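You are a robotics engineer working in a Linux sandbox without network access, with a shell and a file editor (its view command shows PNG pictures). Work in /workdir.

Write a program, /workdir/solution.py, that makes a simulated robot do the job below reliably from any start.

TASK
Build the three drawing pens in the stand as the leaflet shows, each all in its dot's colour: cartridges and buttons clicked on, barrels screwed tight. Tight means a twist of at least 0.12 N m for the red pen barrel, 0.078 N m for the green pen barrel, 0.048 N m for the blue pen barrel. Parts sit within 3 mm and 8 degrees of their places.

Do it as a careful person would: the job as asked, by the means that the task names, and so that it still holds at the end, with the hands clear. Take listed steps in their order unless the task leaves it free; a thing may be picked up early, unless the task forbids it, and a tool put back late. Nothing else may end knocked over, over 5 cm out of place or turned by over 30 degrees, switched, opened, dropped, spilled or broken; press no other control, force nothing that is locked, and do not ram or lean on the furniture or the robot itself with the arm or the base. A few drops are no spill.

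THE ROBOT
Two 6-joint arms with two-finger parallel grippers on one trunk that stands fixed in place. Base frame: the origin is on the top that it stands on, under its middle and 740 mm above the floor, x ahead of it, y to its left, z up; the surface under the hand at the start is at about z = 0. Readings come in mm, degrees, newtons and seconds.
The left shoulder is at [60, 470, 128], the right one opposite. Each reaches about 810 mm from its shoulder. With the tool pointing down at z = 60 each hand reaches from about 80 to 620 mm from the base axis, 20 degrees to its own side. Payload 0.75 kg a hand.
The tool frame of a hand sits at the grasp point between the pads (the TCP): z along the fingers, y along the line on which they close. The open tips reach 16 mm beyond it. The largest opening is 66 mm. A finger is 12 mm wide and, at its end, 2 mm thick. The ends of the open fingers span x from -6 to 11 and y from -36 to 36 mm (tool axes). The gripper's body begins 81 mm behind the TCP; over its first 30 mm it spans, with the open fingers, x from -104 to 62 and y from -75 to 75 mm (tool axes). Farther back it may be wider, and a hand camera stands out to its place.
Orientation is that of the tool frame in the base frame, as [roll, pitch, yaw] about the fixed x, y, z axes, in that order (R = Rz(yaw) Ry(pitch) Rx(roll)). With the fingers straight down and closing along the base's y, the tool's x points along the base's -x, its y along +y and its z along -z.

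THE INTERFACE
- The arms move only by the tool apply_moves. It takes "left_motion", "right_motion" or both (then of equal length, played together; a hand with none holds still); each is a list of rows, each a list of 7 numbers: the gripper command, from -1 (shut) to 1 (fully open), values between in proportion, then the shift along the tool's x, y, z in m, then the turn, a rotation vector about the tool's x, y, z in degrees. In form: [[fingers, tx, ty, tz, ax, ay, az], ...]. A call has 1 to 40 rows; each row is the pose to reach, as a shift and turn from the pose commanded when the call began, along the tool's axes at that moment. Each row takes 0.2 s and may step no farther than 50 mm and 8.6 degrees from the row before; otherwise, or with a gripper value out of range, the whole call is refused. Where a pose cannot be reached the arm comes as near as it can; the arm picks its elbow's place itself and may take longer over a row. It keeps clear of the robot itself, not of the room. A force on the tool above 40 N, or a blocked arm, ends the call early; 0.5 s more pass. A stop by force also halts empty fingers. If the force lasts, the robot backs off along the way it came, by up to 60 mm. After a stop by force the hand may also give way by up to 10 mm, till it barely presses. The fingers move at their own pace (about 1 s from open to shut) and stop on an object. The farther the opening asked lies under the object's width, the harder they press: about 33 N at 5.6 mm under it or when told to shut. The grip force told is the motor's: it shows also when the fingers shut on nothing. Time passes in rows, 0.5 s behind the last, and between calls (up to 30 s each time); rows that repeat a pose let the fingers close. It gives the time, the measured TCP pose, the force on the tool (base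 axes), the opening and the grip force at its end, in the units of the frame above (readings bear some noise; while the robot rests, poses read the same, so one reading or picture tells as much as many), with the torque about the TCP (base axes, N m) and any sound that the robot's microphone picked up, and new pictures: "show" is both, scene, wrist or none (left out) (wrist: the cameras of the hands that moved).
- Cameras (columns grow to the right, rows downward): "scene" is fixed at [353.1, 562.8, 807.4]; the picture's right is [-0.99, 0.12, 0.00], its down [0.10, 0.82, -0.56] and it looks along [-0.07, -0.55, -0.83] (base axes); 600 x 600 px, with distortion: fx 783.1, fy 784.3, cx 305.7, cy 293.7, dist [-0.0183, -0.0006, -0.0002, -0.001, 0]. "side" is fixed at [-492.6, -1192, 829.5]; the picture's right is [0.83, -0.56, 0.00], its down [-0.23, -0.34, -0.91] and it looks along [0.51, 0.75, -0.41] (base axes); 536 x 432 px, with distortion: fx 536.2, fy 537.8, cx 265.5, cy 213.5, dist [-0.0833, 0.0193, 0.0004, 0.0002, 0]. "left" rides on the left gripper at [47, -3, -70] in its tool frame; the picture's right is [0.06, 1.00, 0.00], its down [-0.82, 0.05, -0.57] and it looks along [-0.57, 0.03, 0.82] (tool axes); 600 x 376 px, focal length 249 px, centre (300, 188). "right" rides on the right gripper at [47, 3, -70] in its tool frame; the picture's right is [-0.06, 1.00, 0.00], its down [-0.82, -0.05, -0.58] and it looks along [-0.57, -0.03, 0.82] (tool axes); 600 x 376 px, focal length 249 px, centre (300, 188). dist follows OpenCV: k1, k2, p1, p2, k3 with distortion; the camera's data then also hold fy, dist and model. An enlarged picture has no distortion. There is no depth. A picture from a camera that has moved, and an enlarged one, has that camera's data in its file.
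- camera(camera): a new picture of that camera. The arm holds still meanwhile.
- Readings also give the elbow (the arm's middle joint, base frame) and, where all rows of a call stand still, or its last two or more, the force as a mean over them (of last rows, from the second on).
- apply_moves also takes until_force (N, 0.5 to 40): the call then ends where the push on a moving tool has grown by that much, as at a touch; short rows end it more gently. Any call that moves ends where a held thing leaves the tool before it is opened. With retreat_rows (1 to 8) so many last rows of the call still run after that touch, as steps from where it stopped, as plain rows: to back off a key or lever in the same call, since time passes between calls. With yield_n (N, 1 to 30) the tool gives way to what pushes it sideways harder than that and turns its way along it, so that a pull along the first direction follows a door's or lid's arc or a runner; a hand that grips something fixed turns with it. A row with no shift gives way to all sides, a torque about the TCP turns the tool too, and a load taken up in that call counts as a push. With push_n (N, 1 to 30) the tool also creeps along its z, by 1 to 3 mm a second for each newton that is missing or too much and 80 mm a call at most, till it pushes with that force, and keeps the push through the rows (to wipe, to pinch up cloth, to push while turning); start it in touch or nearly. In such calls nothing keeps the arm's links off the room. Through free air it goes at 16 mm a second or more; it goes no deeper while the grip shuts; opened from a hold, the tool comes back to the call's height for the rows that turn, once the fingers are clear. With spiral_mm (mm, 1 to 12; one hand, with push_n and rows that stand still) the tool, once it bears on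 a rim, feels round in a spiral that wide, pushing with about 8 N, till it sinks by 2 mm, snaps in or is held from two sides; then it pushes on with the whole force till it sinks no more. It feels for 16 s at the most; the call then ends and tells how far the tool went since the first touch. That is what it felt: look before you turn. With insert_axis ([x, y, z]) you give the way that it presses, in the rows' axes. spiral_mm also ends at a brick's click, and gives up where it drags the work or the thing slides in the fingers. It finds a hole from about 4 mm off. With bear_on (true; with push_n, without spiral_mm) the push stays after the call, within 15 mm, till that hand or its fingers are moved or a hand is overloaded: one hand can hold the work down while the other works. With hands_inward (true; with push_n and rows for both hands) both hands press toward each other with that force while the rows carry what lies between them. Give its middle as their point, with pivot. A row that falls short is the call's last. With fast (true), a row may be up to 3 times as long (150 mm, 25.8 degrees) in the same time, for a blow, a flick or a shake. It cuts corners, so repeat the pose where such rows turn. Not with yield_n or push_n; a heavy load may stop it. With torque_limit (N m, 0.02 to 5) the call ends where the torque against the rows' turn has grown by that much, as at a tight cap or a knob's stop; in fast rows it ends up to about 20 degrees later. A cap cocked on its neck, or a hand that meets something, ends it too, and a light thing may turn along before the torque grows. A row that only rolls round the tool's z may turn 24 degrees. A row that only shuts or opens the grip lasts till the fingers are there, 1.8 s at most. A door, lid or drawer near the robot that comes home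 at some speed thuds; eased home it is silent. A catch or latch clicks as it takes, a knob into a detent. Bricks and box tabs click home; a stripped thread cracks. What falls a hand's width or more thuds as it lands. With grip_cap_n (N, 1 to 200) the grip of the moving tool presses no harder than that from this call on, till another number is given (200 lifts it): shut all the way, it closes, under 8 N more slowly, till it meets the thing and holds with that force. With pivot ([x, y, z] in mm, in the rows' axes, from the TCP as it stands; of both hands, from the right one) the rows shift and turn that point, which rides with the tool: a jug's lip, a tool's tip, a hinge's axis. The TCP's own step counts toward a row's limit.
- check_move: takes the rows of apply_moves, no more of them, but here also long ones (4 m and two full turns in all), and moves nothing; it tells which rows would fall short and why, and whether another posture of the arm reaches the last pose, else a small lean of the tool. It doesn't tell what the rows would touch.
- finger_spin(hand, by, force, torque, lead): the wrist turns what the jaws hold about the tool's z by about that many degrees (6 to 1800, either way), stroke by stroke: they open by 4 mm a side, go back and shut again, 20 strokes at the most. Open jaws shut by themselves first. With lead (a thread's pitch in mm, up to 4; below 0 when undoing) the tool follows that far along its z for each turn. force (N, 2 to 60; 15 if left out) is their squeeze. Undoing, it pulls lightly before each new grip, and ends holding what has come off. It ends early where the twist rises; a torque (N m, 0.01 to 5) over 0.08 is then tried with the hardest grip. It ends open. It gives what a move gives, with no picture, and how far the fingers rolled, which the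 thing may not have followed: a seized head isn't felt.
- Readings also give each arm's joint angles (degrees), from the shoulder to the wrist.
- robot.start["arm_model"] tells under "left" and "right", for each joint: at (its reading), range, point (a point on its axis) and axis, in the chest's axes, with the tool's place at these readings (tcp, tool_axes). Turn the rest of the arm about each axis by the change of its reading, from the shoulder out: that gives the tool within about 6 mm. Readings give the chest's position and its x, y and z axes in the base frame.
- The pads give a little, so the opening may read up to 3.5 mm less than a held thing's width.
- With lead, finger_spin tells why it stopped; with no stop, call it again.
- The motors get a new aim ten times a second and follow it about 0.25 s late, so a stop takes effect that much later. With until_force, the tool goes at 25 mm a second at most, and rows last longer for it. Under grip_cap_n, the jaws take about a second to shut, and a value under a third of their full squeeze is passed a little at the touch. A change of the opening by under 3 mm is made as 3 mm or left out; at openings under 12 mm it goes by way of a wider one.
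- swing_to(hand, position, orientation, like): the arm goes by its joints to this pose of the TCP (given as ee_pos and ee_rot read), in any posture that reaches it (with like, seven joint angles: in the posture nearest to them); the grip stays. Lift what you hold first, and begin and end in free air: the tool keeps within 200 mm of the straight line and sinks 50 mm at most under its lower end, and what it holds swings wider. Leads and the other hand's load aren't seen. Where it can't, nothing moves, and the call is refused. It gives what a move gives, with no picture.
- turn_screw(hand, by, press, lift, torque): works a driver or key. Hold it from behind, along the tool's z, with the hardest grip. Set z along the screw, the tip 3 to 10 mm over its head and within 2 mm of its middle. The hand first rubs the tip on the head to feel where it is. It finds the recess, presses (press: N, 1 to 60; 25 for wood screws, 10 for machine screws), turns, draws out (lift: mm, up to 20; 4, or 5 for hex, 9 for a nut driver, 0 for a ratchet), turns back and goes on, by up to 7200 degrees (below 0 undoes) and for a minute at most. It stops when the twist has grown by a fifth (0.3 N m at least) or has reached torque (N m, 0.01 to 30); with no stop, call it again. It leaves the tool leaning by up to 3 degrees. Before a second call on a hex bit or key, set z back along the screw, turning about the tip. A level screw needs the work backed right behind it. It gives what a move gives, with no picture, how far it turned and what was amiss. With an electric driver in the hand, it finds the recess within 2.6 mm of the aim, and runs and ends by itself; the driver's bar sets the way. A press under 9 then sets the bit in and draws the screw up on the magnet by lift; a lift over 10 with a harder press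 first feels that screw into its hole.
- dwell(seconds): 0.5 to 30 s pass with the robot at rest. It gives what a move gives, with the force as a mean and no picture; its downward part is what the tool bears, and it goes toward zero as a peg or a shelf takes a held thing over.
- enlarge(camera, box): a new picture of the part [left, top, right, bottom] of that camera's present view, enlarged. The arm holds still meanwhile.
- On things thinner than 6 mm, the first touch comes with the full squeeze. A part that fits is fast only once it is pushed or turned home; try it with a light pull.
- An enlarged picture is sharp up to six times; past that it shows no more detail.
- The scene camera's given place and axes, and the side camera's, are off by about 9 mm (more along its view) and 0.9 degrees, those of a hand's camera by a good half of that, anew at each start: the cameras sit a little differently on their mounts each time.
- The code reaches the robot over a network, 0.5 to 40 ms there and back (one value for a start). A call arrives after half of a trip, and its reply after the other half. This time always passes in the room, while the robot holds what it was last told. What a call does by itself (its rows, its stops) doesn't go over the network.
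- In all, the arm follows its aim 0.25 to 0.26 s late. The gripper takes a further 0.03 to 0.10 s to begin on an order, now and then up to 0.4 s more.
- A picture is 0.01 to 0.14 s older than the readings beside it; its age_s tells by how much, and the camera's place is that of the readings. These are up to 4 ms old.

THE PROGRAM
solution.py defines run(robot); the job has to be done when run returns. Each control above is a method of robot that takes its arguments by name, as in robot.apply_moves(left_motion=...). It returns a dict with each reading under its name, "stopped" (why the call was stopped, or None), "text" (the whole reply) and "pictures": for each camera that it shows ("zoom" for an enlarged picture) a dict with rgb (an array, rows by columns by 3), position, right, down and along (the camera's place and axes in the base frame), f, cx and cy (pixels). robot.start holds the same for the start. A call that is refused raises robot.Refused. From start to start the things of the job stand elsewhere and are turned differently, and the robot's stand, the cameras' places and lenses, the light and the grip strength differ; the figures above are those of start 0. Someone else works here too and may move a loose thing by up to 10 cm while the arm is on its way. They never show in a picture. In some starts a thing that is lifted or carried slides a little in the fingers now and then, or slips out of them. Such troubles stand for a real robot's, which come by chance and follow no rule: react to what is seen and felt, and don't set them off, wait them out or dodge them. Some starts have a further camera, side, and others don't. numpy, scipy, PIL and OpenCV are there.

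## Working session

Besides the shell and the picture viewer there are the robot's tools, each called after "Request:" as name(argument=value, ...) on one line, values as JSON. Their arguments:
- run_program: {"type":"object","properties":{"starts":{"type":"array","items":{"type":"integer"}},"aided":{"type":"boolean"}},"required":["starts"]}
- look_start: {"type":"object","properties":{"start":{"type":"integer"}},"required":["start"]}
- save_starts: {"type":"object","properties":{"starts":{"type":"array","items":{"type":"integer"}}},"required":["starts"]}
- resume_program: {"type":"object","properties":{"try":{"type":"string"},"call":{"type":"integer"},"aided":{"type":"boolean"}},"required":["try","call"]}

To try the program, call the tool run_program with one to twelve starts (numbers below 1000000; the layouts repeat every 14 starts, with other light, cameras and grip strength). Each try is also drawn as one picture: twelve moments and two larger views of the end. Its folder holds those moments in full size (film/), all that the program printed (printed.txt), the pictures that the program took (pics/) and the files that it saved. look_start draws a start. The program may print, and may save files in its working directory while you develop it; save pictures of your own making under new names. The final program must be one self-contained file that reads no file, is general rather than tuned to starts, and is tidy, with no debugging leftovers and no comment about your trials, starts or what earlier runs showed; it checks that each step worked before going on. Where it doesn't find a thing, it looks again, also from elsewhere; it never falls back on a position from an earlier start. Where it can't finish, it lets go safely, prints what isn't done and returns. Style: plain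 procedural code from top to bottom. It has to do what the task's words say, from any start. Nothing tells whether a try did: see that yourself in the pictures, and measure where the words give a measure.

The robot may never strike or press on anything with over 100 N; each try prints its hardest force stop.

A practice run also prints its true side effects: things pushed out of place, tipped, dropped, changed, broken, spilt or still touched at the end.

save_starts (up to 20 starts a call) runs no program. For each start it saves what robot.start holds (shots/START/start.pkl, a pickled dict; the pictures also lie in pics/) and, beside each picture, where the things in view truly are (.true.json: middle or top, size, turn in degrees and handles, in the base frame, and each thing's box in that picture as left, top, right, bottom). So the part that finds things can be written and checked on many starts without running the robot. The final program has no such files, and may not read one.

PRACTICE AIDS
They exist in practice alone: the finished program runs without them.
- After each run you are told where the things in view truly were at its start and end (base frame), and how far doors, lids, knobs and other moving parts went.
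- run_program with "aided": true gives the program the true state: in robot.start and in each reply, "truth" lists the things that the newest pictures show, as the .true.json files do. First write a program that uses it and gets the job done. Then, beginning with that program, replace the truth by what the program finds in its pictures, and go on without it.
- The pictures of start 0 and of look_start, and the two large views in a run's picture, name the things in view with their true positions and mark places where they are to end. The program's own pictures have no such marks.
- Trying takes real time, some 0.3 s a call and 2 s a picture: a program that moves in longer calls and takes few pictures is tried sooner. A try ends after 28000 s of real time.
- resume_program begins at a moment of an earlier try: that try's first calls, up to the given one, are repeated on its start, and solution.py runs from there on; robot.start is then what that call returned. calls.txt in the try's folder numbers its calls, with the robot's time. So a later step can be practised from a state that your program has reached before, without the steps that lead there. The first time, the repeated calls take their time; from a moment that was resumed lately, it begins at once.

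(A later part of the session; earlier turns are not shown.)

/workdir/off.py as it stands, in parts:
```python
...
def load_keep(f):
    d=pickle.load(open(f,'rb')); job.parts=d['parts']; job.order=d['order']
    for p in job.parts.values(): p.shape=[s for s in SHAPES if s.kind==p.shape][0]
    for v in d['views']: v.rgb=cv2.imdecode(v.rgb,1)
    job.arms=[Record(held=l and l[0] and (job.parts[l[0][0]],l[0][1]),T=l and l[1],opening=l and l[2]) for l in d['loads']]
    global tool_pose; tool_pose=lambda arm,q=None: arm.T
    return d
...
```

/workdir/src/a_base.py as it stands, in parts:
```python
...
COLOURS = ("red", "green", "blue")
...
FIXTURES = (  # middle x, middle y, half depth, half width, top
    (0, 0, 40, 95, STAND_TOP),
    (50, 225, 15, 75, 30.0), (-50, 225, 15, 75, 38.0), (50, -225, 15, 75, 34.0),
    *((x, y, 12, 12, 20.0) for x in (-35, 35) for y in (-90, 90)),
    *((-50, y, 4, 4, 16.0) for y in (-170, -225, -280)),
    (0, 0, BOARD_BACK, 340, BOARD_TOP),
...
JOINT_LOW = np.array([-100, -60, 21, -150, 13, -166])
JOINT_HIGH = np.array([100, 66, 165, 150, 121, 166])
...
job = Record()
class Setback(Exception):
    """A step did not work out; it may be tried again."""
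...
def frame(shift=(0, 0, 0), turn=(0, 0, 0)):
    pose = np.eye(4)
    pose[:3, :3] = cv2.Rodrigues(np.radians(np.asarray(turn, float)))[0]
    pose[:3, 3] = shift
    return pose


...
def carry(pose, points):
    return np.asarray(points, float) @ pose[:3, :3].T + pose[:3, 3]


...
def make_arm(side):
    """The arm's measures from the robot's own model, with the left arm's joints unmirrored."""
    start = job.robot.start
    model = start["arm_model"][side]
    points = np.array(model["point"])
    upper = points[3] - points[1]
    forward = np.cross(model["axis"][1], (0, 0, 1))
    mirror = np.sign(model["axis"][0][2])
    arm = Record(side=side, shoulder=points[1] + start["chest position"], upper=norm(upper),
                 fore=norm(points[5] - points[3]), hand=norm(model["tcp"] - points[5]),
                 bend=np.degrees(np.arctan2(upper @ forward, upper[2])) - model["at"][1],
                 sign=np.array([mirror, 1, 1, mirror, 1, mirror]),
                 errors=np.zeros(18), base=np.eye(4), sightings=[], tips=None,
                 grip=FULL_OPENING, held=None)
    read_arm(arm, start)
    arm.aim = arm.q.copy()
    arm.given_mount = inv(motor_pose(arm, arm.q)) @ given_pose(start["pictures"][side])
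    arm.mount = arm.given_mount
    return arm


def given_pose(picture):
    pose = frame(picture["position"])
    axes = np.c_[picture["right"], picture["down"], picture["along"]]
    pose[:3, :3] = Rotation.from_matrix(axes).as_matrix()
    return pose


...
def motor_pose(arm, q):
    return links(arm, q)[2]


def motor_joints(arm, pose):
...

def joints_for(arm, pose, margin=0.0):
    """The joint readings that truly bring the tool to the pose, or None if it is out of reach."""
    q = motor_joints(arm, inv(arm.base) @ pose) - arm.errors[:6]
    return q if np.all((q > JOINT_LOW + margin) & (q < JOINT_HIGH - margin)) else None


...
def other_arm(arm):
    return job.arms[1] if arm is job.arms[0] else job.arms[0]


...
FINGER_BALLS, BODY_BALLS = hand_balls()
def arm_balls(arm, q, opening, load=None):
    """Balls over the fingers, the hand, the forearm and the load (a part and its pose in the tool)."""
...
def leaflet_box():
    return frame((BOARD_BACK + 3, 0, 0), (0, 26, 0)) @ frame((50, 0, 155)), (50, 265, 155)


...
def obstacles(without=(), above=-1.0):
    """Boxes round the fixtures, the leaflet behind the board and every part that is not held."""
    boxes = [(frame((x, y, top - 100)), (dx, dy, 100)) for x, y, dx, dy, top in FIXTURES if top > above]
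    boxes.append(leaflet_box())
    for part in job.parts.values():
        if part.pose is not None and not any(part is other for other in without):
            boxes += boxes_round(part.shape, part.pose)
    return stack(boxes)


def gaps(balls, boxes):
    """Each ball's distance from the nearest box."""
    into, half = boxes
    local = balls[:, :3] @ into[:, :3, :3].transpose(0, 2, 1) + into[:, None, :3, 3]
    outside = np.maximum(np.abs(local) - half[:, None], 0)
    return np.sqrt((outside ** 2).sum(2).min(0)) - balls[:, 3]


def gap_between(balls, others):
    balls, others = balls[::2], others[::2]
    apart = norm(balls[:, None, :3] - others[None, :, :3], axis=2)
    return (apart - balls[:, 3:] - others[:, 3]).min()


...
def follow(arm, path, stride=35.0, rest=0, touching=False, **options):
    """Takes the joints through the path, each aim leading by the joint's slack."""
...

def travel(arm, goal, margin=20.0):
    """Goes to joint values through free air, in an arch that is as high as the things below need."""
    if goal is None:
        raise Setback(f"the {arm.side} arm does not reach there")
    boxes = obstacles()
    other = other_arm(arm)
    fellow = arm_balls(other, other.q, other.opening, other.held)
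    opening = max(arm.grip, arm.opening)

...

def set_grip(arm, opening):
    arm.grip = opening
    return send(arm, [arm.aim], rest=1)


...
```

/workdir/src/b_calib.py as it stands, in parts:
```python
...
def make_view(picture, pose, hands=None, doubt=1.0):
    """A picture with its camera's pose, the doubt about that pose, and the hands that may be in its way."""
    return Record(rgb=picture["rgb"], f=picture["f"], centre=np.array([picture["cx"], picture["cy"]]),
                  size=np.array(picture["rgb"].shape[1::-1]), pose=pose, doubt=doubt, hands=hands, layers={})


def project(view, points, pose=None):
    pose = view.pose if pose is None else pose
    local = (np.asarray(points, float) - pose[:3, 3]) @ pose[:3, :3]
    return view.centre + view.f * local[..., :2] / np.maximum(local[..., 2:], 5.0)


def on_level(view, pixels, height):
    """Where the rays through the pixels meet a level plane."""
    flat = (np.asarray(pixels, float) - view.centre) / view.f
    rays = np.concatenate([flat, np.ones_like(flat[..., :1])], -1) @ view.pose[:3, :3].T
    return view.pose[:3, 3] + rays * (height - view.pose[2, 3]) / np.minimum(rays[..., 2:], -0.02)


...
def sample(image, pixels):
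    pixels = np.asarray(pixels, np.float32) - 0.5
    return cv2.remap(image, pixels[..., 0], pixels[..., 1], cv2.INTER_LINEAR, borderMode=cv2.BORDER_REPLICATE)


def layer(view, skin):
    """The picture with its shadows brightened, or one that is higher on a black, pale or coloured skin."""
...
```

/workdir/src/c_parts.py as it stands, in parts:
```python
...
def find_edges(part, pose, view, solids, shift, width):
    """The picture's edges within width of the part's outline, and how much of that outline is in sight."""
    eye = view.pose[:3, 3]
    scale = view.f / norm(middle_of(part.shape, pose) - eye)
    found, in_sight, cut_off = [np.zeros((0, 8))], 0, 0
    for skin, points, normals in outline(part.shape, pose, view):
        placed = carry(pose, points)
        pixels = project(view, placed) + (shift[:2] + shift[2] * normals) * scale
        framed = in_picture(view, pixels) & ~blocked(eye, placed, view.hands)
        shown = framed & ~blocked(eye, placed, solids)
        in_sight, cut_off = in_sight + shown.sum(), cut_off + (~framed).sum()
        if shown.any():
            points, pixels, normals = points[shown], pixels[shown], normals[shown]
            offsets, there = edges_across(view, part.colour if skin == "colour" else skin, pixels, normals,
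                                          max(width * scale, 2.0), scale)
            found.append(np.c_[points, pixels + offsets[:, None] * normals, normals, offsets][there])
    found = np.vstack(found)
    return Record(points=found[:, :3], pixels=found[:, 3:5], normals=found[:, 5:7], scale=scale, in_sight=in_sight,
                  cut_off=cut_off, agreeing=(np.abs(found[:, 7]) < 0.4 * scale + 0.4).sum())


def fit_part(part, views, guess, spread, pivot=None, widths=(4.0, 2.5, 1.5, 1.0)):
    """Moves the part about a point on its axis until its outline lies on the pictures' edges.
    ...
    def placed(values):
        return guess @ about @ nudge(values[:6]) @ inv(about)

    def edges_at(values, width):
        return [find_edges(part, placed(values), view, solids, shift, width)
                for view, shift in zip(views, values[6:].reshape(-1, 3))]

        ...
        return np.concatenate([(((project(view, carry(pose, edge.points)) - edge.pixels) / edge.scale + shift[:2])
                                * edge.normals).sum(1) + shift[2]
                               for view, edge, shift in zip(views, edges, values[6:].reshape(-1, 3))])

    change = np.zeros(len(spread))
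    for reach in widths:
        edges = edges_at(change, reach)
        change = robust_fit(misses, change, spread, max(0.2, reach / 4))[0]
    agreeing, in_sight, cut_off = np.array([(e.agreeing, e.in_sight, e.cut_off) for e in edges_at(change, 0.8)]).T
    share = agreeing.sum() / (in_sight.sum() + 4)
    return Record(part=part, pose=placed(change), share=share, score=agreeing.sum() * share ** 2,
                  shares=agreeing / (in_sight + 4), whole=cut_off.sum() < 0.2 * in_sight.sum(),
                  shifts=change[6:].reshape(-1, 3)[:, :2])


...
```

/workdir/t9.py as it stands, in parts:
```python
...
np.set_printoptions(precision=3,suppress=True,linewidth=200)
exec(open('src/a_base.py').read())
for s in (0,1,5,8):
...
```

```bash
cd /workdir && cat src/g_run.py exp/hooks.py exp/full.py build.sh off.py
```

```text
# ---------------------------------------------------------------- the job

def clear_hand(arm):
    """After a setback: takes the hand up and away, and puts down what it still holds."""
    if arm.held is not None and arm.opening < arm.held[0].shape.radius:
        lose(arm.held[0], tool_pose(arm) @ arm.held[1])
        arm.held = None
    send(arm, [arm.q])
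    if arm.held is None and arm.grip < STROKE_OPENING - 10:
        set_grip(arm, max(arm.opening + 8, 18))
    if tool_pose(arm)[2, 3] < 190:
        rise(arm, min(70, 200 - tool_pose(arm)[2, 3]))
    if arm.held is not None:
        part, in_tool = arm.held
        park(other_arm(arm))
        boxes = obstacles()
        spots = free_spots(part, boxes)
        spots += [Record(pose=raised(spot.pose, 4), merit=spot.merit - 8) for spot in spots]
        put = way_to_put_down(arm, part.shape, inv(in_tool), spots, boxes)
        if put is None:
            raise Setback(f"there is no place to put the {part.name} down")
        put_down(arm, put.pose)


def attempt(step, *arguments):
    """Tries a step, and tells whether it worked; if not, the hands are made ready for another try."""
    try:
        step(*arguments)
        return True
    except (Setback, job.robot.Refused) as trouble:
        print(trouble)
    if step is not clear_hand:
        for arm in sorted(job.arms, key=lambda arm: arm.held is not None):
            attempt(clear_hand, arm) or attempt(clear_hand, arm)
    return False


def get_ready():
    for arm in job.arms[::-1]:
        follow(arm, [np.r_[arm.q[0], PARK[1:]], PARK])
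    find_stand()
    for arm in job.arms:
        learn_arm(arm)
        park(arm)


def finish(part):
    if not part.seated:
        build_in(part)
    if part.shape is BARREL:
        screw_tight(part)
    part.done = True


def run(robot):
    job.robot, job.stand, job.clicks = robot, np.eye(4), 0
    job.parts = {(colour, shape.kind): Record(colour=colour, shape=shape, name=f"{colour} {shape.kind}", pose=None,
                                              view=None, last_seen=None, shifted=False, begun=False, seated=False,
                                              done=False)
                 for shape in SHAPES for colour in COLOURS}
    job.arms = [make_arm(side) for side in ("left", "right")]
    if attempt(get_ready) or attempt(get_ready):
        attempt(search)
        for shape, _, colour in itertools.product(SHAPES, range(5), COLOURS):
            part = job.parts[colour, shape.kind]
            if not part.done and (shape is NIB or part_below(part).done):
                attempt(finish, part)
    for arm in job.arms:
        attempt(park, arm)
    undone = [part.name for part in job.parts.values() if not part.done]
    print("Not built in: " + ", ".join(undone) if undone else "All three pens are built.")


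# ======== development hooks
import pickle as _pk, time as _tm, traceback as _tb, os as _os
np.set_printoptions(precision=2,suppress=True,linewidth=200)
def _log(*a):
    with open('log.txt','a') as f: print(*a,file=f)
def dbg(*a): _log('[%d t%.0f]'%(job.robot.n,job.robot.t),*a)
class _Rec:
    def __init__(s,robot): s._r=robot; s.start=robot.start; s.Refused=robot.Refused; s.n=0; s.last=robot.start; s.t=0; s.truth={}
    def __getattr__(s,name):
        def f(**k):
            s.n+=1
            try: r=getattr(s._r,name)(**k)
            except s.Refused as e: _log('   [%d REFUSED]'%s.n,e,''.join(_tb.format_stack(limit=6))); raise
            s.t=r.get('time_s',s.t)
            if r.get('pictures') and 'truth' in r: s.truth={t['name']:t for t in r['truth']}
            if 'time_s' in r: s.last=r
            extra=[l[:150] for l in r['text'].split('\n') if not l.startswith(('left_','right_','chest','time_s','left joints','right joints','stopped in')) and name!='enlarge']
            if extra or r['stopped']: _log('   [%d t%.0f %s]'%(s.n,s.t,name),(r['stopped'] or '')[:110],extra)
            return r
        return f
def slim(view): return view and Record(**{**view.__dict__,'layers':{},'rgb':cv2.imencode('.png',view.rgb)[1]})
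def save_state(tag):
    for p in job.parts.values():
        if p.view is not None: p.view.layers={}
    _pk.dump({k:v for k,v in job.__dict__.items() if k!='robot'},open('state_%s.pkl'%tag,'wb'))
def load_state(robot,path):
    job.__dict__.update(_pk.load(open(path,'rb'))); job.robot=_Rec(robot)
    for p in job.parts.values(): p.shape=[s for s in SHAPES if s.kind==p.shape.kind][0]
def keep(tag,**k):
    _pk.dump(dict(k,parts={n:Record(**{**p.__dict__,'shape':p.shape.kind,'view':None}) for n,p in job.parts.items()},order=job.order,
                  loads=[(a.held and ((a.held[0].colour,a.held[0].shape.kind),a.held[1]),tool_pose(a),a.opening) for a in job.arms],truth=job.robot.truth),open('k%04d_%s.pkl'%(job.robot.n,tag),'wb'))
def brief(fit):
    if not hasattr(fit,'part'): return 'nothing'
    P=fit.pose; return '%s o %s mid %s ax %s head %.0f sc %.0f sh %s shift %s%s'%(fit.part.name,np.round(P[:3,3],1),np.round(middle_of(fit.part.shape,P),1),np.round(P[:2,2]*57.3,1),bearing(P[:3,2]),fit.score,fit.shares,np.round(fit.shifts.ravel(),1),'' if fit.whole else ' cut')
def _key(p): return (p.colour,p.shape.kind)
def _wrap(name,after=None,before=None):
    f=globals()[name]
    def g(*a,**k):
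        if before: before(*a,**k)
        t=_tm.process_time()
        try: r=f(*a,**k)
        except Setback as e:
            if not hasattr(e,'told'): e.told=1; dbg('SETBACK in',name,e)
            raise
        if after: after(r,_tm.process_time()-t,*a,**k)
        return r
    globals()[name]=g
def _rest(r,t,views,guesses):
    keep('rest%d'%len(views),views=[slim(v) for v in views],guesses=[(_key(p),g) for p,g in guesses],out=hasattr(r,'part') and (_key(r.part),r.pose)); dbg('  rest',brief(r))
def _pen(r,t,part,views,guess,play):
    keep('pen',views=[slim(v) for v in views],part=_key(part),guess=guess,play=play,out=hasattr(r,'part') and (_key(r.part),r.pose)); dbg('  pen',brief(r),[v.doubt for v in views])
def _hand(r,t,arm,views):
    keep('hand',views=[slim(v) for v in views],arm=job.arms.index(arm),out=hasattr(r,'part') and (_key(r.part),r.pose))
    dbg('  hand',brief(r),hasattr(r,'pose') and np.round(six_of(inv(tool_pose(arm)@arm.held[1])@r.pose),1),'open',arm.opening)
_wrap('fit_resting',_rest); _wrap('fit_in_pen',_pen); _wrap('fit_in_hand',_hand)
_wrap('plan_move',lambda p,t,part: dbg('plan',part.name,p.arm.side,p.kind,'merit %.1f'%p.merit,'tilt %.0f'%angle_between(-p.grip[:3,2],np.array([0,0,1.])),'q',np.round(joints_for(p.arm,p.place@p.grip,-9)),'cpu %.1f'%t))
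_wrap('pick_up',lambda r,t,part,p: dbg('picked',p.arm.opening))
_wrap('drag',lambda r,t,part,p: dbg('dragged by',(p.place-p.take)[:3,3]))
_wrap('put_down',lambda r,t,arm,place: dbg('put down',place[:3,3]))
_wrap('post_watcher',lambda r,t,arm,pts,posts: dbg('  post',posts[-1],'dist %.0f'%norm(carry(tool_pose(other_arm(arm)),other_arm(arm).mount[:3,3])-np.mean(pts,axis=0)),'cpu %.1f'%t))
def _rel(arm,place): P=tool_pose(arm)@arm.held[1]; return np.round(P[:3,3]-place[:3,3],1),np.round(P[:2,2]*57.3,1)
_n0=[0]
_wrap('peck',lambda r,t,arm,place: dbg('  peck','IN' if r else 'rim','n',job.robot.n-_n0[0],*_rel(arm,place)),lambda *a:_n0.__setitem__(0,job.robot.n))
_wrap('press_home',lambda r,t,arm,place: dbg('  press',r,'n',job.robot.n-_n0[0],*_rel(arm,place)),lambda *a:_n0.__setitem__(0,job.robot.n))
_wrap('inspect',lambda r,t,arm,part: dbg('  inspect %.1f'%r))
_wrap('grip_barrel',lambda r,t,arm,part: dbg('  grip',arm.side,arm.opening,tool_pose(arm)[:3,3]))
_wrap('roll_by',lambda r,t,arm,angle,step,**o: step<10 and dbg('    roll %.0f q6 %.1f lag %.2f Mz %.2f open %.1f'%(angle,arm.q[5],arm.aim[5]-arm.q[5],arm.twist,arm.opening),tool_pose(arm)[:3,3]))
_wrap('tighten',lambda r,t,arm,w: dbg('  tighten %.3f wanted %.3f'%(r,w)))
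_wrap('learn_arm',lambda r,t,arm: dbg(arm.side,len(arm.sightings),arm.errors))
_wrap('search',lambda r,t: dbg('searched, missing',[p.name for p in missing()]))
_wrap('finish',lambda r,t,part: dbg('DONE',part.name),lambda part:(save_state('%04d'%job.robot.n),dbg('BEGIN',part.name)))
_wrap('clear_hand',None,lambda arm: dbg('clear hand',arm.side))
_wrap('get_ready'); _wrap('park')
_run=run
def run(robot): _run(_Rec(robot))
def carry_on():
    for shape, _, colour in itertools.product(SHAPES, range(5), COLOURS):
        part = job.parts[colour, shape.kind]
        if not part.done and (shape is NIB or part_below(part).done):
            attempt(finish, part)
    for arm in job.arms: attempt(park, arm)
    print([part.name for part in job.parts.values() if not part.done])

#!/bin/bash
cd /workdir; if [ -z "$1" ]; then cat src/*.py > solution.py; else cat src/*.py exp/hooks.py "$@" > solution.py; fi; python3 -m py_compile solution.py
exec(open('/workdir/lib.py').read())
import json,time,os
NM={"nib unit":"nib unit","cartridge":"ink cartridge","barrel":"pen barrel","button":"end button"}
def stand_of(s): s%=14; return np.array([295 if s in(1,5,13) else 345,90 if s==8 else 40,0.])
def truth_of(s): return {t['name']:t for f in glob.glob(f'/workdir/shots/{s%14}/pics/*.true.json') for t in json.load(open(f))['things']}
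def load_layout(s):
    st=pickle.load(open(f'/workdir/shots/{s}/start.pkl','rb')); job.robot=types.SimpleNamespace(start=st)
    T=truth_of(s); S=stand_of(s); job.stand=frame(S); job.parts={}; job.order=COLOURS
    job.arms=[make_arm(x) for x in('left','right')]
    for a in job.arms: apply_errors(a,np.zeros(18))
    for sh in SHAPES:
        for c in COLOURS:
            t=T.get(c+' '+NM[sh.kind]); P=None
            if t:
                C=np.array(t['centre'])-S
                if t['tilt']>45: P=frame(C,(0,0,t['yaw']+180))@pitch(180-t['tilt'] if t['tilt']!=90 else 90)@frame((0,0,-(sh.low+sh.high)/2)); P[2,3]+=-0.5*(sh is NIB)
                else: P=frame((C[0],C[1],t['foot_top_z'][0]))
            job.parts[c,sh.kind]=Record(shape=sh,colour=c,name=c+' '+sh.kind,pose=P,truth=t,last_seen=None,begun=False,done=False,shifted=False,seated=False,view=None)
def load_job(path):
    job.__dict__.update(pickle.load(open(path,'rb')))
    for p in job.parts.values(): p.shape=[s for s in SHAPES if s.kind==p.shape.kind][0]
def load_keep(f):
    d=pickle.load(open(f,'rb')); job.parts=d['parts']; job.order=d['order']
    for p in job.parts.values(): p.shape=[s for s in SHAPES if s.kind==p.shape][0]
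    for v in d['views']: v.rgb=cv2.imdecode(v.rgb,1)
    job.arms=[Record(held=l and l[0] and (job.parts[l[0][0]],l[0][1]),T=l and l[1],opening=l and l[2]) for l in d['loads']]
    global tool_pose; tool_pose=lambda arm,q=None: arm.T
    return d
def draw(view,part,pose,text=''):
    im=np.ascontiguousarray(view.rgb[...,::-1])
    if pose is not None:
        loads=[b for a in job.arms if a.held is not None and a.held[0] is not part for b in boxes_round(a.held[0].shape,a.T@a.held[1])]
        solids=np.vstack([box_planes(obstacles([o for o in job.parts.values() if o is part or (o.begun and o.colour==part.colour and o.shape.seat<part.shape.seat)])),view.hands]+([box_planes(stack(loads))] if loads else []))
        for skin,pts,n in outline(part.shape,pose,view):
            if len(pts):
                W=carry(pose,pts); hid=blocked(view.pose[:3,3],W,solids)
                for p,h in zip(project(view,W),hid): cv2.circle(im,(int((p[0]-.5)*16),int((p[1]-.5)*16)),20,(128,128,128) if h else (255,255,0),-1,cv2.LINE_AA,4)
    cv2.putText(im,text,(4,370),0,.55,(0,0,0),3); cv2.putText(im,text,(4,370),0,.55,(0,255,255),1); return im
def sheet(ims,out='v/a.png',cols=4,w=450):
    ims=[cv2.resize(i,(w,int(w*376/600)),interpolation=cv2.INTER_AREA) for i in ims]; ims+=[ims[0]*0]*(-len(ims)%cols)
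    cv2.imwrite(out,np.vstack([np.hstack(ims[i:i+cols]) for i in range(0,len(ims),cols)]))
def brief(fit):
    if not hasattr(fit,'part'): return 'nothing'
    P=fit.pose; return '%s mid %s head %.0f tilt %.0f score %.0f share %.2f'%(fit.part.name,np.round(middle_of(fit.part.shape,P),1),bearing(P[:3,2]),angle_between(P[:3,2],np.array([0,0,1.])),fit.score,fit.share)

def show(files,out='v/a.png',cols=4,w=480):
    ims=[]
    for f in files:
        d=load_keep(f)
        for v in d['views']: ims.append(draw(v,d['out'] and job.parts[d['out'][0]],d['out'][1] if d['out'] else None,f.split('start')[1][:-4]))
    sheet(ims,out,cols,w)
def kf(run,s,*ns): return [f for n in ns for f in sorted(glob.glob(f'/workdir/runs/{run:03d}_start{s}/k{n:04d}_*.pkl'))]
def diag(view,part,pose,text=''):
    im=np.ascontiguousarray((16*np.sqrt(view.rgb[...,::-1].astype(np.float32))).clip(0,255).astype(np.uint8))
    loads=[b for a in job.arms if a.held is not None and a.held[0] is not part for b in boxes_round(a.held[0].shape,a.T@a.held[1])]
    solids=np.vstack([box_planes(obstacles([o for o in job.parts.values() if o is part or (o.begun and o.colour==part.colour and o.shape.seat<part.shape.seat)])),view.hands]+([box_planes(stack(loads))] if loads else []))
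    scale=view.f/norm(middle_of(part.shape,pose)-view.pose[:3,3])
    for skin,pts,n in outline(part.shape,pose,view):
        if len(pts):
            W=carry(pose,pts); hid=blocked(view.pose[:3,3],W,solids); px=project(view,W)
            off,there=edges_across(view,part.colour if skin=='colour' else skin,px,n,max(.8*scale,2.),scale)
            for p,h,o,t in zip(px,hid,off,there):
                c=(128,128,128) if h else (255,0,255) if not t else (255,255,0) if abs(o)<.4*scale+.4 else (0,255,255)
                cv2.circle(im,(int((p[0]-.5)*16),int((p[1]-.5)*16)),20,c,-1,cv2.LINE_AA,4)
    cv2.putText(im,text,(4,370),0,.55,(0,0,0),3); cv2.putText(im,text,(4,370),0,.55,(0,255,255),1); return im
def showd(files,out='v/a.png',cols=3,w=600,nv=2):
    ims=[]
    for f in files:
        d=load_keep(f)
        for v in d['views'][:nv]: ims.append(diag(v,job.parts[d['out'][0]],d['out'][1],f.split('start')[1][:-4]))
    sheet(ims,out,cols,w)
```

View /workdir/start0/pics/000_side.png

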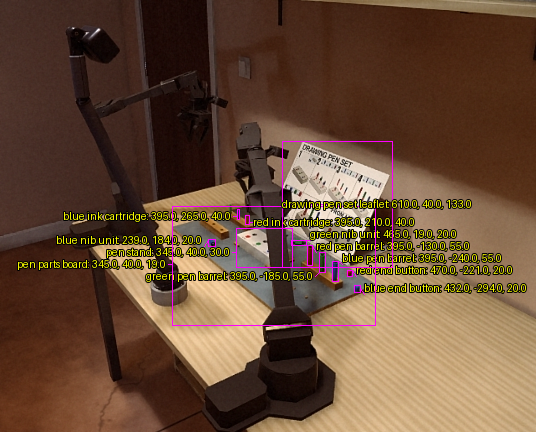

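```bash
cd /workdir && cat runs/031*/printed.txt | head -60; cat exp/probe.py | head -40; cat lib.py | head -20
```

```text
def run(robot):
    job.robot, job.stand, job.clicks, job.parts = robot, np.eye(4), 0, {}
    job.arms=[make_arm(s) for s in ('left','right')]
    rng=np.random.default_rng(1); out=[]
    for arm in job.arms[::-1]: follow(arm,[np.r_[arm.q[0],PARK[1:]],PARK])
    arm=job.arms[0]
    for q1 in (-95,-60,-25,10):
        follow(arm,[np.array([q1,-15,110,0,85,0.])]); n=0
        while n<110:
            q=np.array([q1+rng.uniform(-15,15),rng.uniform(-60,40),rng.uniform(100,165),rng.uniform(-100,100),rng.uniform(15,118),rng.uniform(-160,160)])
            e,w,T=links(arm,q)
            if norm((w-arm.shoulder)[:2])>260 or not 10<T[2,3]<220 or T[2,2]>-.45 or (w-arm.shoulder)[:2]@spin(q[0])[:2,0]<40: continue
            n+=1; o=inv(motor_pose(arm,arm.aim))
            rows=[row(arm,six_of(o@motor_pose(arm,x))) for x in np.linspace(arm.aim,q,7)[1:]]
            try: out.append((q,robot.check_move(left_motion=rows)['text']))
            except robot.Refused as e: out.append((q,'REF '+str(e)))
    _pk.dump(out,open('probe.pkl','wb'))
import pickle, numpy as np, types, glob, sys
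np.set_printoptions(precision=2,suppress=True,linewidth=200)
for _f in sorted(glob.glob('/workdir/src/*.py')): exec(open(_f).read())
```

```bash
cd /workdir && cat > t30.py <<'E'
exec(open('/workdir/off.py').read())
for s in range(14):
    st=pickle.load(open(f'/workdir/shots/{s}/start.pkl','rb'))
    print(s,{k:np.round(p['position']) for k,p in st['pictures'].items() if k in('scene','side')})
st=pickle.load(open(f'/workdir/shots/0/start.pkl','rb'))
p=st['pictures']['side']; v=make_view(p,given_pose(p))
print(on_level(v,[(115,378)],-740), project(v,[st['pictures']['scene']['position']]), project(v,[(60,470,0),(60,-470,0)]))
im=cv2.resize(p['rgb'][:,:,::-1],None,fx=2,fy=2); cv2.imwrite('v/a.png',(255*(im/255.)**.6).astype(np.uint8))
E
python3 t30.py
```

```text
0 {'scene': array([353., 563., 807.]), 'side': array([ -493., -1192.,   830.])}
1 {'scene': array([ -99., -442.,  916.]), 'side': array([101., 878., 338.])}
2 {'scene': array([  23., -530.,  884.]), 'side': array([149., 743., 496.])}
3 {'scene': array([-153., -527.,  783.]), 'side': array([  119., -1198.,   556.])}
4 {'scene': array([-119., -995.,  848.]), 'side': array([533., 769., 494.])}
5 {'scene': array([-51., 472., 919.]), 'side': array([ 84., 859., 441.])}
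6 {'scene': array([  18., -516.,  886.]), 'side': array([ 29., 797., 362.])}
7 {'scene': array([-147., -478.,  846.]), 'side': array([  53., -873.,  412.])}
8 {'scene': array([-149., -507.,  838.]), 'side': array([ 52., 842., 432.])}
9 {'scene': array([-102.,  527.,  796.]), 'side': array([ -98., 1116.,  556.])}
10 {'scene': array([-14., 408., 910.]), 'side': array([ -4., 773., 436.])}
11 {'scene': array([ 257., -570.,  761.]), 'side': array([  -78., -1040.,   478.])}
12 {'scene': array([ -88., -501.,  844.]), 'side': array([-54., 767., 419.])}
13 {'scene': array([-174., -461.,  866.]), 'side': array([ -129., -1200.,   421.])}
[[ -27.78  629.73 -740.  ]] [[179.83 -23.62]] [[130.62 229.2 ]
 [290.1  386.81]]
```

View /workdir/v/a.png

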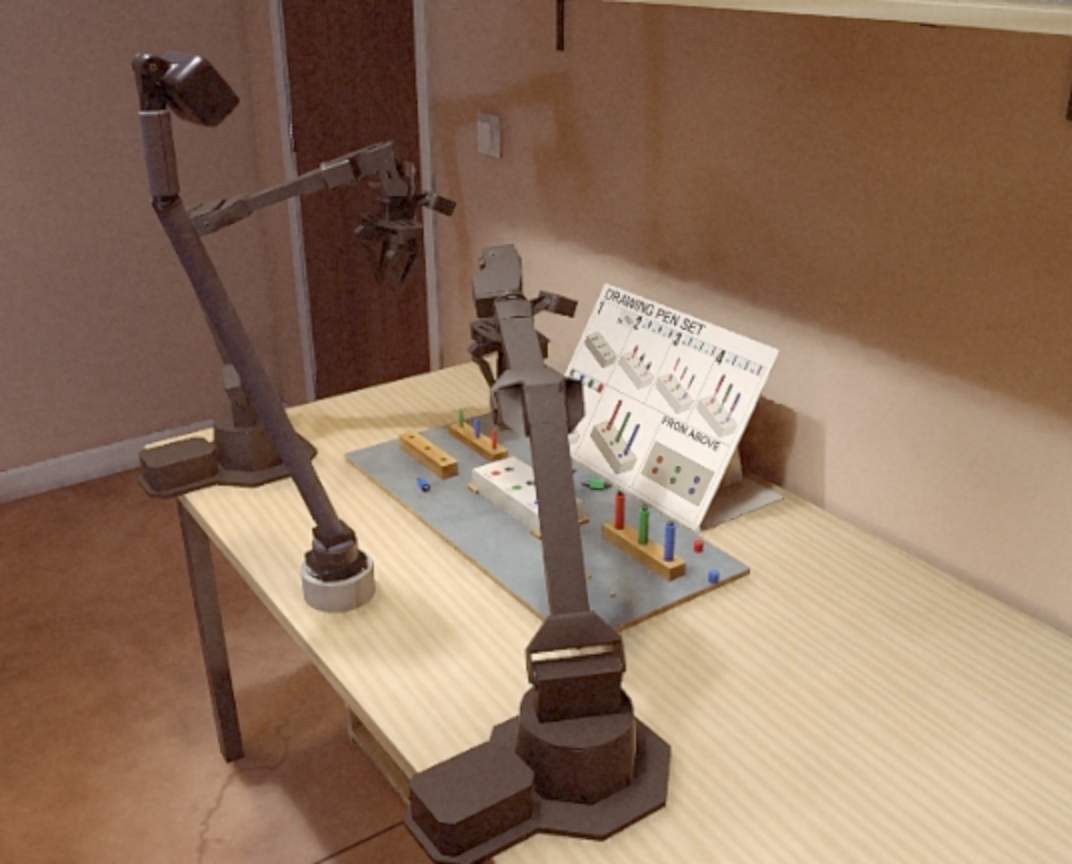

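```bash
cd /workdir && rm -rf src_v2 && cp -r src src_v2 && python3 - <<'E'
import re
def sub(path, old, new, n=1):
    s=open(path).read()
    assert s.count(old)>=1, (path, old[:60])
    if n==1: assert s.count(old)==1, (path, old[:60], s.count(old))
    open(path,'w').write(s.replace(old,new))
A='src/a_base.py'
sub(A,'''                 errors=np.zeros(18), base=np.eye(4), sightings=[], tips=None,
''','''                 errors=np.zeros(18), base=np.eye(4), sightings=[], tips=None, mishaps=[],
''')
sub(A,'''def joints_for(arm, pose, margin=0.0):
    """The joint readings that truly bring the tool to the pose, or None if it is out of reach."""
    q = motor_joints(arm, inv(arm.base) @ pose) - arm.errors[:6]
    return q if np.all((q > JOINT_LOW + margin) & (q < JOINT_HIGH - margin)) else None
''','''def allowed(arm, q, margin=0.0):
    """Whether the joints are within their ranges and the hand keeps clear of the arm's own foot."""
    if not np.all((q > JOINT_LOW + margin) & (q < JOINT_HIGH - margin)):
        return False
    hand = carry(motor_pose(arm, q), BODY_BALLS[:, :3])
    apart = norm(hand[:, :2] - arm.shoulder[:2], axis=1) + np.maximum(hand[:, 2] - 150, 0)
    return (apart - BODY_BALLS[:, 3]).min() > 120 + 3 * margin


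def joints_for(arm, pose, margin=0.0):
    """The joint readings that truly bring the tool to the pose, or None if it is out of reach."""
    q = motor_joints(arm, inv(arm.base) @ pose) - arm.errors[:6]
    return q if allowed(arm, q, margin) else None
''')
sub(A,'''    """Boxes round the fixtures, the leaflet behind the board and every part that is not held."""
    boxes = [(frame((x, y, top - 100)), (dx, dy, 100)) for x, y, dx, dy, top in FIXTURES if top > above]
    boxes.append(leaflet_box())
''','''    """Boxes round the fixtures, the leaflet, the robot's trunk and every part that is not held."""
    boxes = [(frame((x, y, top - 100)), (dx, dy, 100)) for x, y, dx, dy, top in FIXTURES if top > above]
    boxes += [leaflet_box(), (inv(job.stand) @ frame((-60, 0, 400)), (100, 40, 400))]
''')
s=open(A).read()
i=s.index('def travel('); j=s.index('def set_grip(')
s=s[:i]+'''def bows():
    """Offsets of the joints by which a way may bulge: arches first, then ever wider swerves."""
    arches = np.outer((0, 5, 10, 16, 24, 34), (0, -1, 0, 0, 0, 0))
    swerves = np.random.default_rng(0).normal(size=(900, 6)) * (18, 16, 18, 40, 25, 50)
    swerves[:, 1] = -np.abs(swerves[:, 1])
    return np.vstack([arches, swerves * np.linspace(0.3, 1.3, len(swerves))[:, None]])


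def free_way(arm, goal, margin):
    """Joint values that lead to the goal and keep the margin from all things, or None."""
    boxes, other = obstacles(), other_arm(arm)
    fellow = arm_balls(other, other.q, other.opening, other.held)

    def room(q):
        balls = arm_balls(arm, q, max(arm.grip, arm.opening), arm.held)
        return min(gaps(balls, boxes).min(), gap_between(balls, fellow) - 15)

    first, last = room(arm.q), room(goal)
    for bow in bows():
        extent = (np.abs(goal - arm.q) + 2 * np.abs(bow)) * (3, 3, 3, 1, 1, 0.6)
        shares = np.linspace(0, 1, int(extent.max() / 5) + 3)[1:, None]
        path = arm.q + (goal - arm.q) * np.sin(np.pi * shares / 2) ** 2 + bow * np.sin(np.pi * shares)
        needed = np.minimum(margin, np.minimum(first + 120 * shares, last + 120 * (1 - shares)) - 3).ravel()
        scattered = np.argsort(np.arange(1, len(path)) * 0.618 % 1)
        if all(allowed(arm, path[i], -3.0) and room(path[i]) > needed[i] for i in scattered):
            return path
    return None


def thinned(arm, path):
    """The path without the points that lie so close to the one before that they need no row of their own."""
    kept = [path[-1]]
    for q in path[-2::-1]:
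        if np.abs((q - kept[-1]) * (3, 3, 3, 1, 1, 0.6)).max() > 5:
            kept.append(q)
    return kept[::-1]


def travel(arm, goal, margin=20.0):
    """Goes to joint values through free air."""
    if goal is None:
        raise Setback(f"the {arm.side} arm does not reach there")
    path = free_way(arm, goal, margin)
    path = free_way(arm, goal, margin / 3) if path is None else path
    if path is None:
        raise Setback(f"the {arm.side} arm has no free way")
    follow(arm, thinned(arm, path), 30.0)
    if np.abs(arm.q - goal).max() > 1.5:
        follow(arm, [goal])
    if np.abs(arm.q - goal).max() > 4:
        raise Setback(f"the {arm.side} arm fell short")


'''+s[j:]
open(A,'w').write(s)
E
grep -h "no free way" runs/030_start*/log.txt | sort | cut -c1-120 | awk '{print $3,$4,$5,$6,$7,$8}' | sort | uniq -c; ls runs/030_start0/state* | head -20
```

```text
      2 SETBACK in park the left arm
     34 SETBACK in post_watcher the right arm
runs/030_start0/state_0091.pkl
runs/030_start0/state_0142.pkl
runs/030_start0/state_0212.pkl
runs/030_start0/state_0244.pkl
runs/030_start0/state_0295.pkl
runs/030_start0/state_0330.pkl
runs/030_start0/state_0364.pkl
runs/030_start0/state_0472.pkl
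runs/030_start0/state_0575.pkl
runs/030_start0/state_0673.pkl
runs/030_start0/state_0704.pkl
runs/030_start0/state_0802.pkl
runs/030_start0/state_0831.pkl
runs/030_start0/state_0863.pkl
runs/030_start0/state_0920.pkl
runs/030_start0/state_0963.pkl
```

```bash
cd /workdir && cat > ed.py <<'E'
def sub(path, old, new):
    s=open(path).read()
    assert s.count(old)==1, (path, old[:70], s.count(old))
    open(path,'w').write(s.replace(old,new))
def redo(path, start, end, new):
    s=open(path).read(); i=s.index(start); j=s.index(end,i+1) if end else len(s)
    open(path,'w').write(s[:i]+new+s[j:])
A,B,C,P,F,G=['/workdir/src/'+n+'.py' for n in('a_base','b_calib','c_parts','e_plan','f_work','g_run')]
E
python3 - <<'E'
exec(open('/workdir/ed.py').read())
redo(A,'def thinned(','def travel(','')
sub(A,'follow(arm, thinned(arm, path), 30.0)','follow(arm, path, 30.0)')
sub(A,'int(extent.max() / 5) + 3','int(extent.max() / 6) + 3')
# colour check
sub(C,'''    found, in_sight, cut_off = [np.zeros((0, 8))], 0, 0
''','''    found, tints, in_sight, cut_off = [np.zeros((0, 8))], [], 0, 0
''')
sub(C,'''            found.append(np.c_[points, pixels + offsets[:, None] * normals, normals, offsets][there])
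''','''            found.append(np.c_[points, pixels + offsets[:, None] * normals, normals, offsets][there])
            if skin == "colour":
                within = pixels[:, None] + np.array([[1.5], [3.0]]) * scale * normals[:, None]
                tints += list(sample(layer(view, part.colour), within).max(1) > 0.06)
''')
sub(C,'''                  cut_off=cut_off, agreeing=(np.abs(found[:, 7]) < 0.4 * scale + 0.4).sum())
''','''                  cut_off=cut_off, agreeing=(np.abs(found[:, 7]) < 0.4 * scale + 0.4).sum(), tints=tints)
''')
sub(C,'''    agreeing, in_sight, cut_off = np.array([(e.agreeing, e.in_sight, e.cut_off) for e in edges_at(change, 0.8)]).T
    share = agreeing.sum() / (in_sight.sum() + 4)
    return Record(part=part, pose=placed(change), share=share, score=agreeing.sum() * share ** 2,
                  shares=agreeing / (in_sight + 4), whole=cut_off.sum() < 0.2 * in_sight.sum(),
''','''    edges = edges_at(change, 0.8)
    agreeing, in_sight, cut_off = np.array([(edge.agreeing, edge.in_sight, edge.cut_off) for edge in edges]).T
    tint = np.array([(sum(edge.tints) + 2) / (len(edge.tints) + 2) for edge in edges])
    share = agreeing.sum() / (in_sight.sum() + 4)
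    return Record(part=part, pose=placed(change), share=share, score=agreeing.sum() * share ** 2, tint=tint,
                  shares=(agreeing + 3) / (in_sight + 6), whole=cut_off.sum() < 0.2 * in_sight.sum(),
''')
E
cat > t31.py <<'E'
exec(open('/workdir/off.py').read())
job.stand=frame((345,40,0))
import collections
res=collections.defaultdict(list)
for f in sorted(glob.glob('runs/030_start*/k*_*.pkl'))[::2]:
    d=load_keep(f)
    if not d['out']: continue
    part=job.parts[d['out'][0]]; pose=d['out'][1]
    fit=fit_part(part,d['views'],pose,np.ones(6)*.3,widths=(1.5,1.))
    if fit.share<.55: continue
    kind=f.split('_')[-1][:-4]
    for t,s in zip(fit.tint,fit.shares): res[part.colour,kind].append((t,f,s))
    for c in COLOURS:
        if c!=part.colour:
            real=part.colour; part.colour=c
            e=[find_edges(part,fit.pose,v,v.hands,np.r_[sh,0],.8) for v,sh in zip(d['views'],fit.shifts)]
            part.colour=real
            res['wrong',real,c]+=[((sum(x.tints)+2)/(len(x.tints)+2),f,0) for x in e]
for k,v in sorted(res.items()):
    t=np.array([x[0] for x in v]); print(k,len(t),np.percentile(t,[0,2,10,50,90,98,100]))
    if k[0]!='wrong':
        for x in sorted(v)[:3]:
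            if x[0]<.6: print('     ',x)
E
time python3 t31.py
```

```text
('blue', 'hand') 44 [0.03 0.03 0.28 1.   1.   1.   1.  ]
      (np.float64(0.03125), 'runs/030_start8/k0964_hand.pkl', np.float64(0.7435897435897436))
      (np.float64(0.03225806451612903), 'runs/030_start4/k0779_hand.pkl', np.float64(0.7657657657657657))
      (np.float64(0.18181818181818182), 'runs/030_start0/k0598_hand.pkl', np.float64(0.8461538461538461))
('blue', 'pen') 82 [0.15 0.17 0.41 0.99 1.   1.   1.  ]
      (np.float64(0.14666666666666667), 'runs/030_start5/k1018_pen.pkl', np.float64(0.8547008547008547))
      (np.float64(0.16), 'runs/030_start5/k1044_pen.pkl', np.float64(0.8727272727272727))
      (np.float64(0.1780821917808219), 'runs/030_start8/k0980_pen.pkl', np.float64(0.8793103448275862))
('blue', 'rest1') 18 [0.64 0.7  0.81 0.99 1.   1.   1.  ]
('blue', 'rest2') 36 [0.52 0.53 0.72 0.99 1.   1.   1.  ]
      (np.float64(0.5211267605633803), 'runs/030_start4/k0301_rest2.pkl', np.float64(0.6688741721854304))
      (np.float64(0.5277777777777778), 'runs/030_start1/k0207_rest2.pkl', np.float64(0.7792207792207793))
('green', 'hand') 34 [0.03 0.04 0.41 0.9  1.   1.   1.  ]
      (np.float64(0.03278688524590164), 'runs/030_start7/k0701_hand.pkl', np.float64(0.7946428571428571))
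      (np.float64(0.04), 'runs/030_start4/k0210_hand.pkl', np.float64(0.8508771929824561))
      (np.float64(0.37681159420289856), 'runs/030_start5/k0773_hand.pkl', np.float64(0.8203125))
('green', 'pen') 190 [0.08 0.18 0.45 1.   1.   1.   1.  ]
      (np.float64(0.08333333333333333), 'runs/030_start0/k0212_pen.pkl', np.float64(0.8854166666666666))
      (np.float64(0.11538461538461539), 'runs/030_start8/k0665_pen.pkl', np.float64(0.8734939759036144))
      (np.float64(0.14583333333333334), 'runs/030_start1/k0655_pen.pkl', np.float64(0.8431372549019608))
('green', 'rest1') 35 [0.56 0.64 0.78 0.98 1.   1.   1.  ]
      (np.float64(0.5597826086956522), 'runs/030_start7/k0580_rest1.pkl', np.float64(0.7586206896551724))
('green', 'rest2') 30 [0.66 0.67 0.79 1.   1.   1.   1.  ]
('red', 'hand') 20 [0.11 0.27 0.66 1.   1.   1.   1.  ]
      (np.float64(0.1111111111111111), 'runs/030_start6/k0140_hand.pkl', np.float64(0.8376068376068376))
      (np.float64(0.5192307692307693), 'runs/030_start1/k0119_hand.pkl', np.float64(0.868421052631579))
('red', 'pen') 132 [0.12 0.19 0.86 1.   1.   1.   1.  ]
      (np.float64(0.11538461538461539), 'runs/030_start10/k0950_pen.pkl', np.float64(0.47619047619047616))
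      (np.float64(0.1794871794871795), 'runs/030_start10/k0980_pen.pkl', np.float64(0.5263157894736842))
      (np.float64(0.18518518518518517), 'runs/030_start10/k0905_pen.pkl', np.float64(0.5909090909090909))
('red', 'rest1') 29 [0.86 0.87 0.94 1.   1.   1.   1.  ]
('red', 'rest2') 36 [0.23 0.32 0.89 1.   1.   1.   1.  ]
      (np.float64(0.22807017543859648), 'runs/030_start6/k0470_rest2.pkl', np.float64(0.8585858585858586))
      (np.float64(0.35714285714285715), 'runs/030_start0/k0368_rest2.pkl', np.float64(0.8979591836734694))
('wrong', 'blue', 'green') 180 [0.01 0.01 0.02 0.03 0.05 0.12 1.  ]
('wrong', 'blue', 'red') 180 [0.01 0.01 0.02 0.03 0.08 0.24 1.  ]
('wrong', 'green', 'blue') 289 [0.01 0.01 0.02 0.03 0.06 1.   1.  ]
('wrong', 'green', 'red') 289 [0.01 0.01 0.02 0.03 0.06 1.   1.  ]
('wrong', 'red', 'blue') 217 [0.01 0.01 0.02 0.03 0.05 0.07 1.  ]
('wrong', 'red', 'green') 217 [0.01 0.01 0.02 0.03 0.06 0.33 1.  ]
real	0m21.894s
user	0m20.928s
sys	0m0.944s
```

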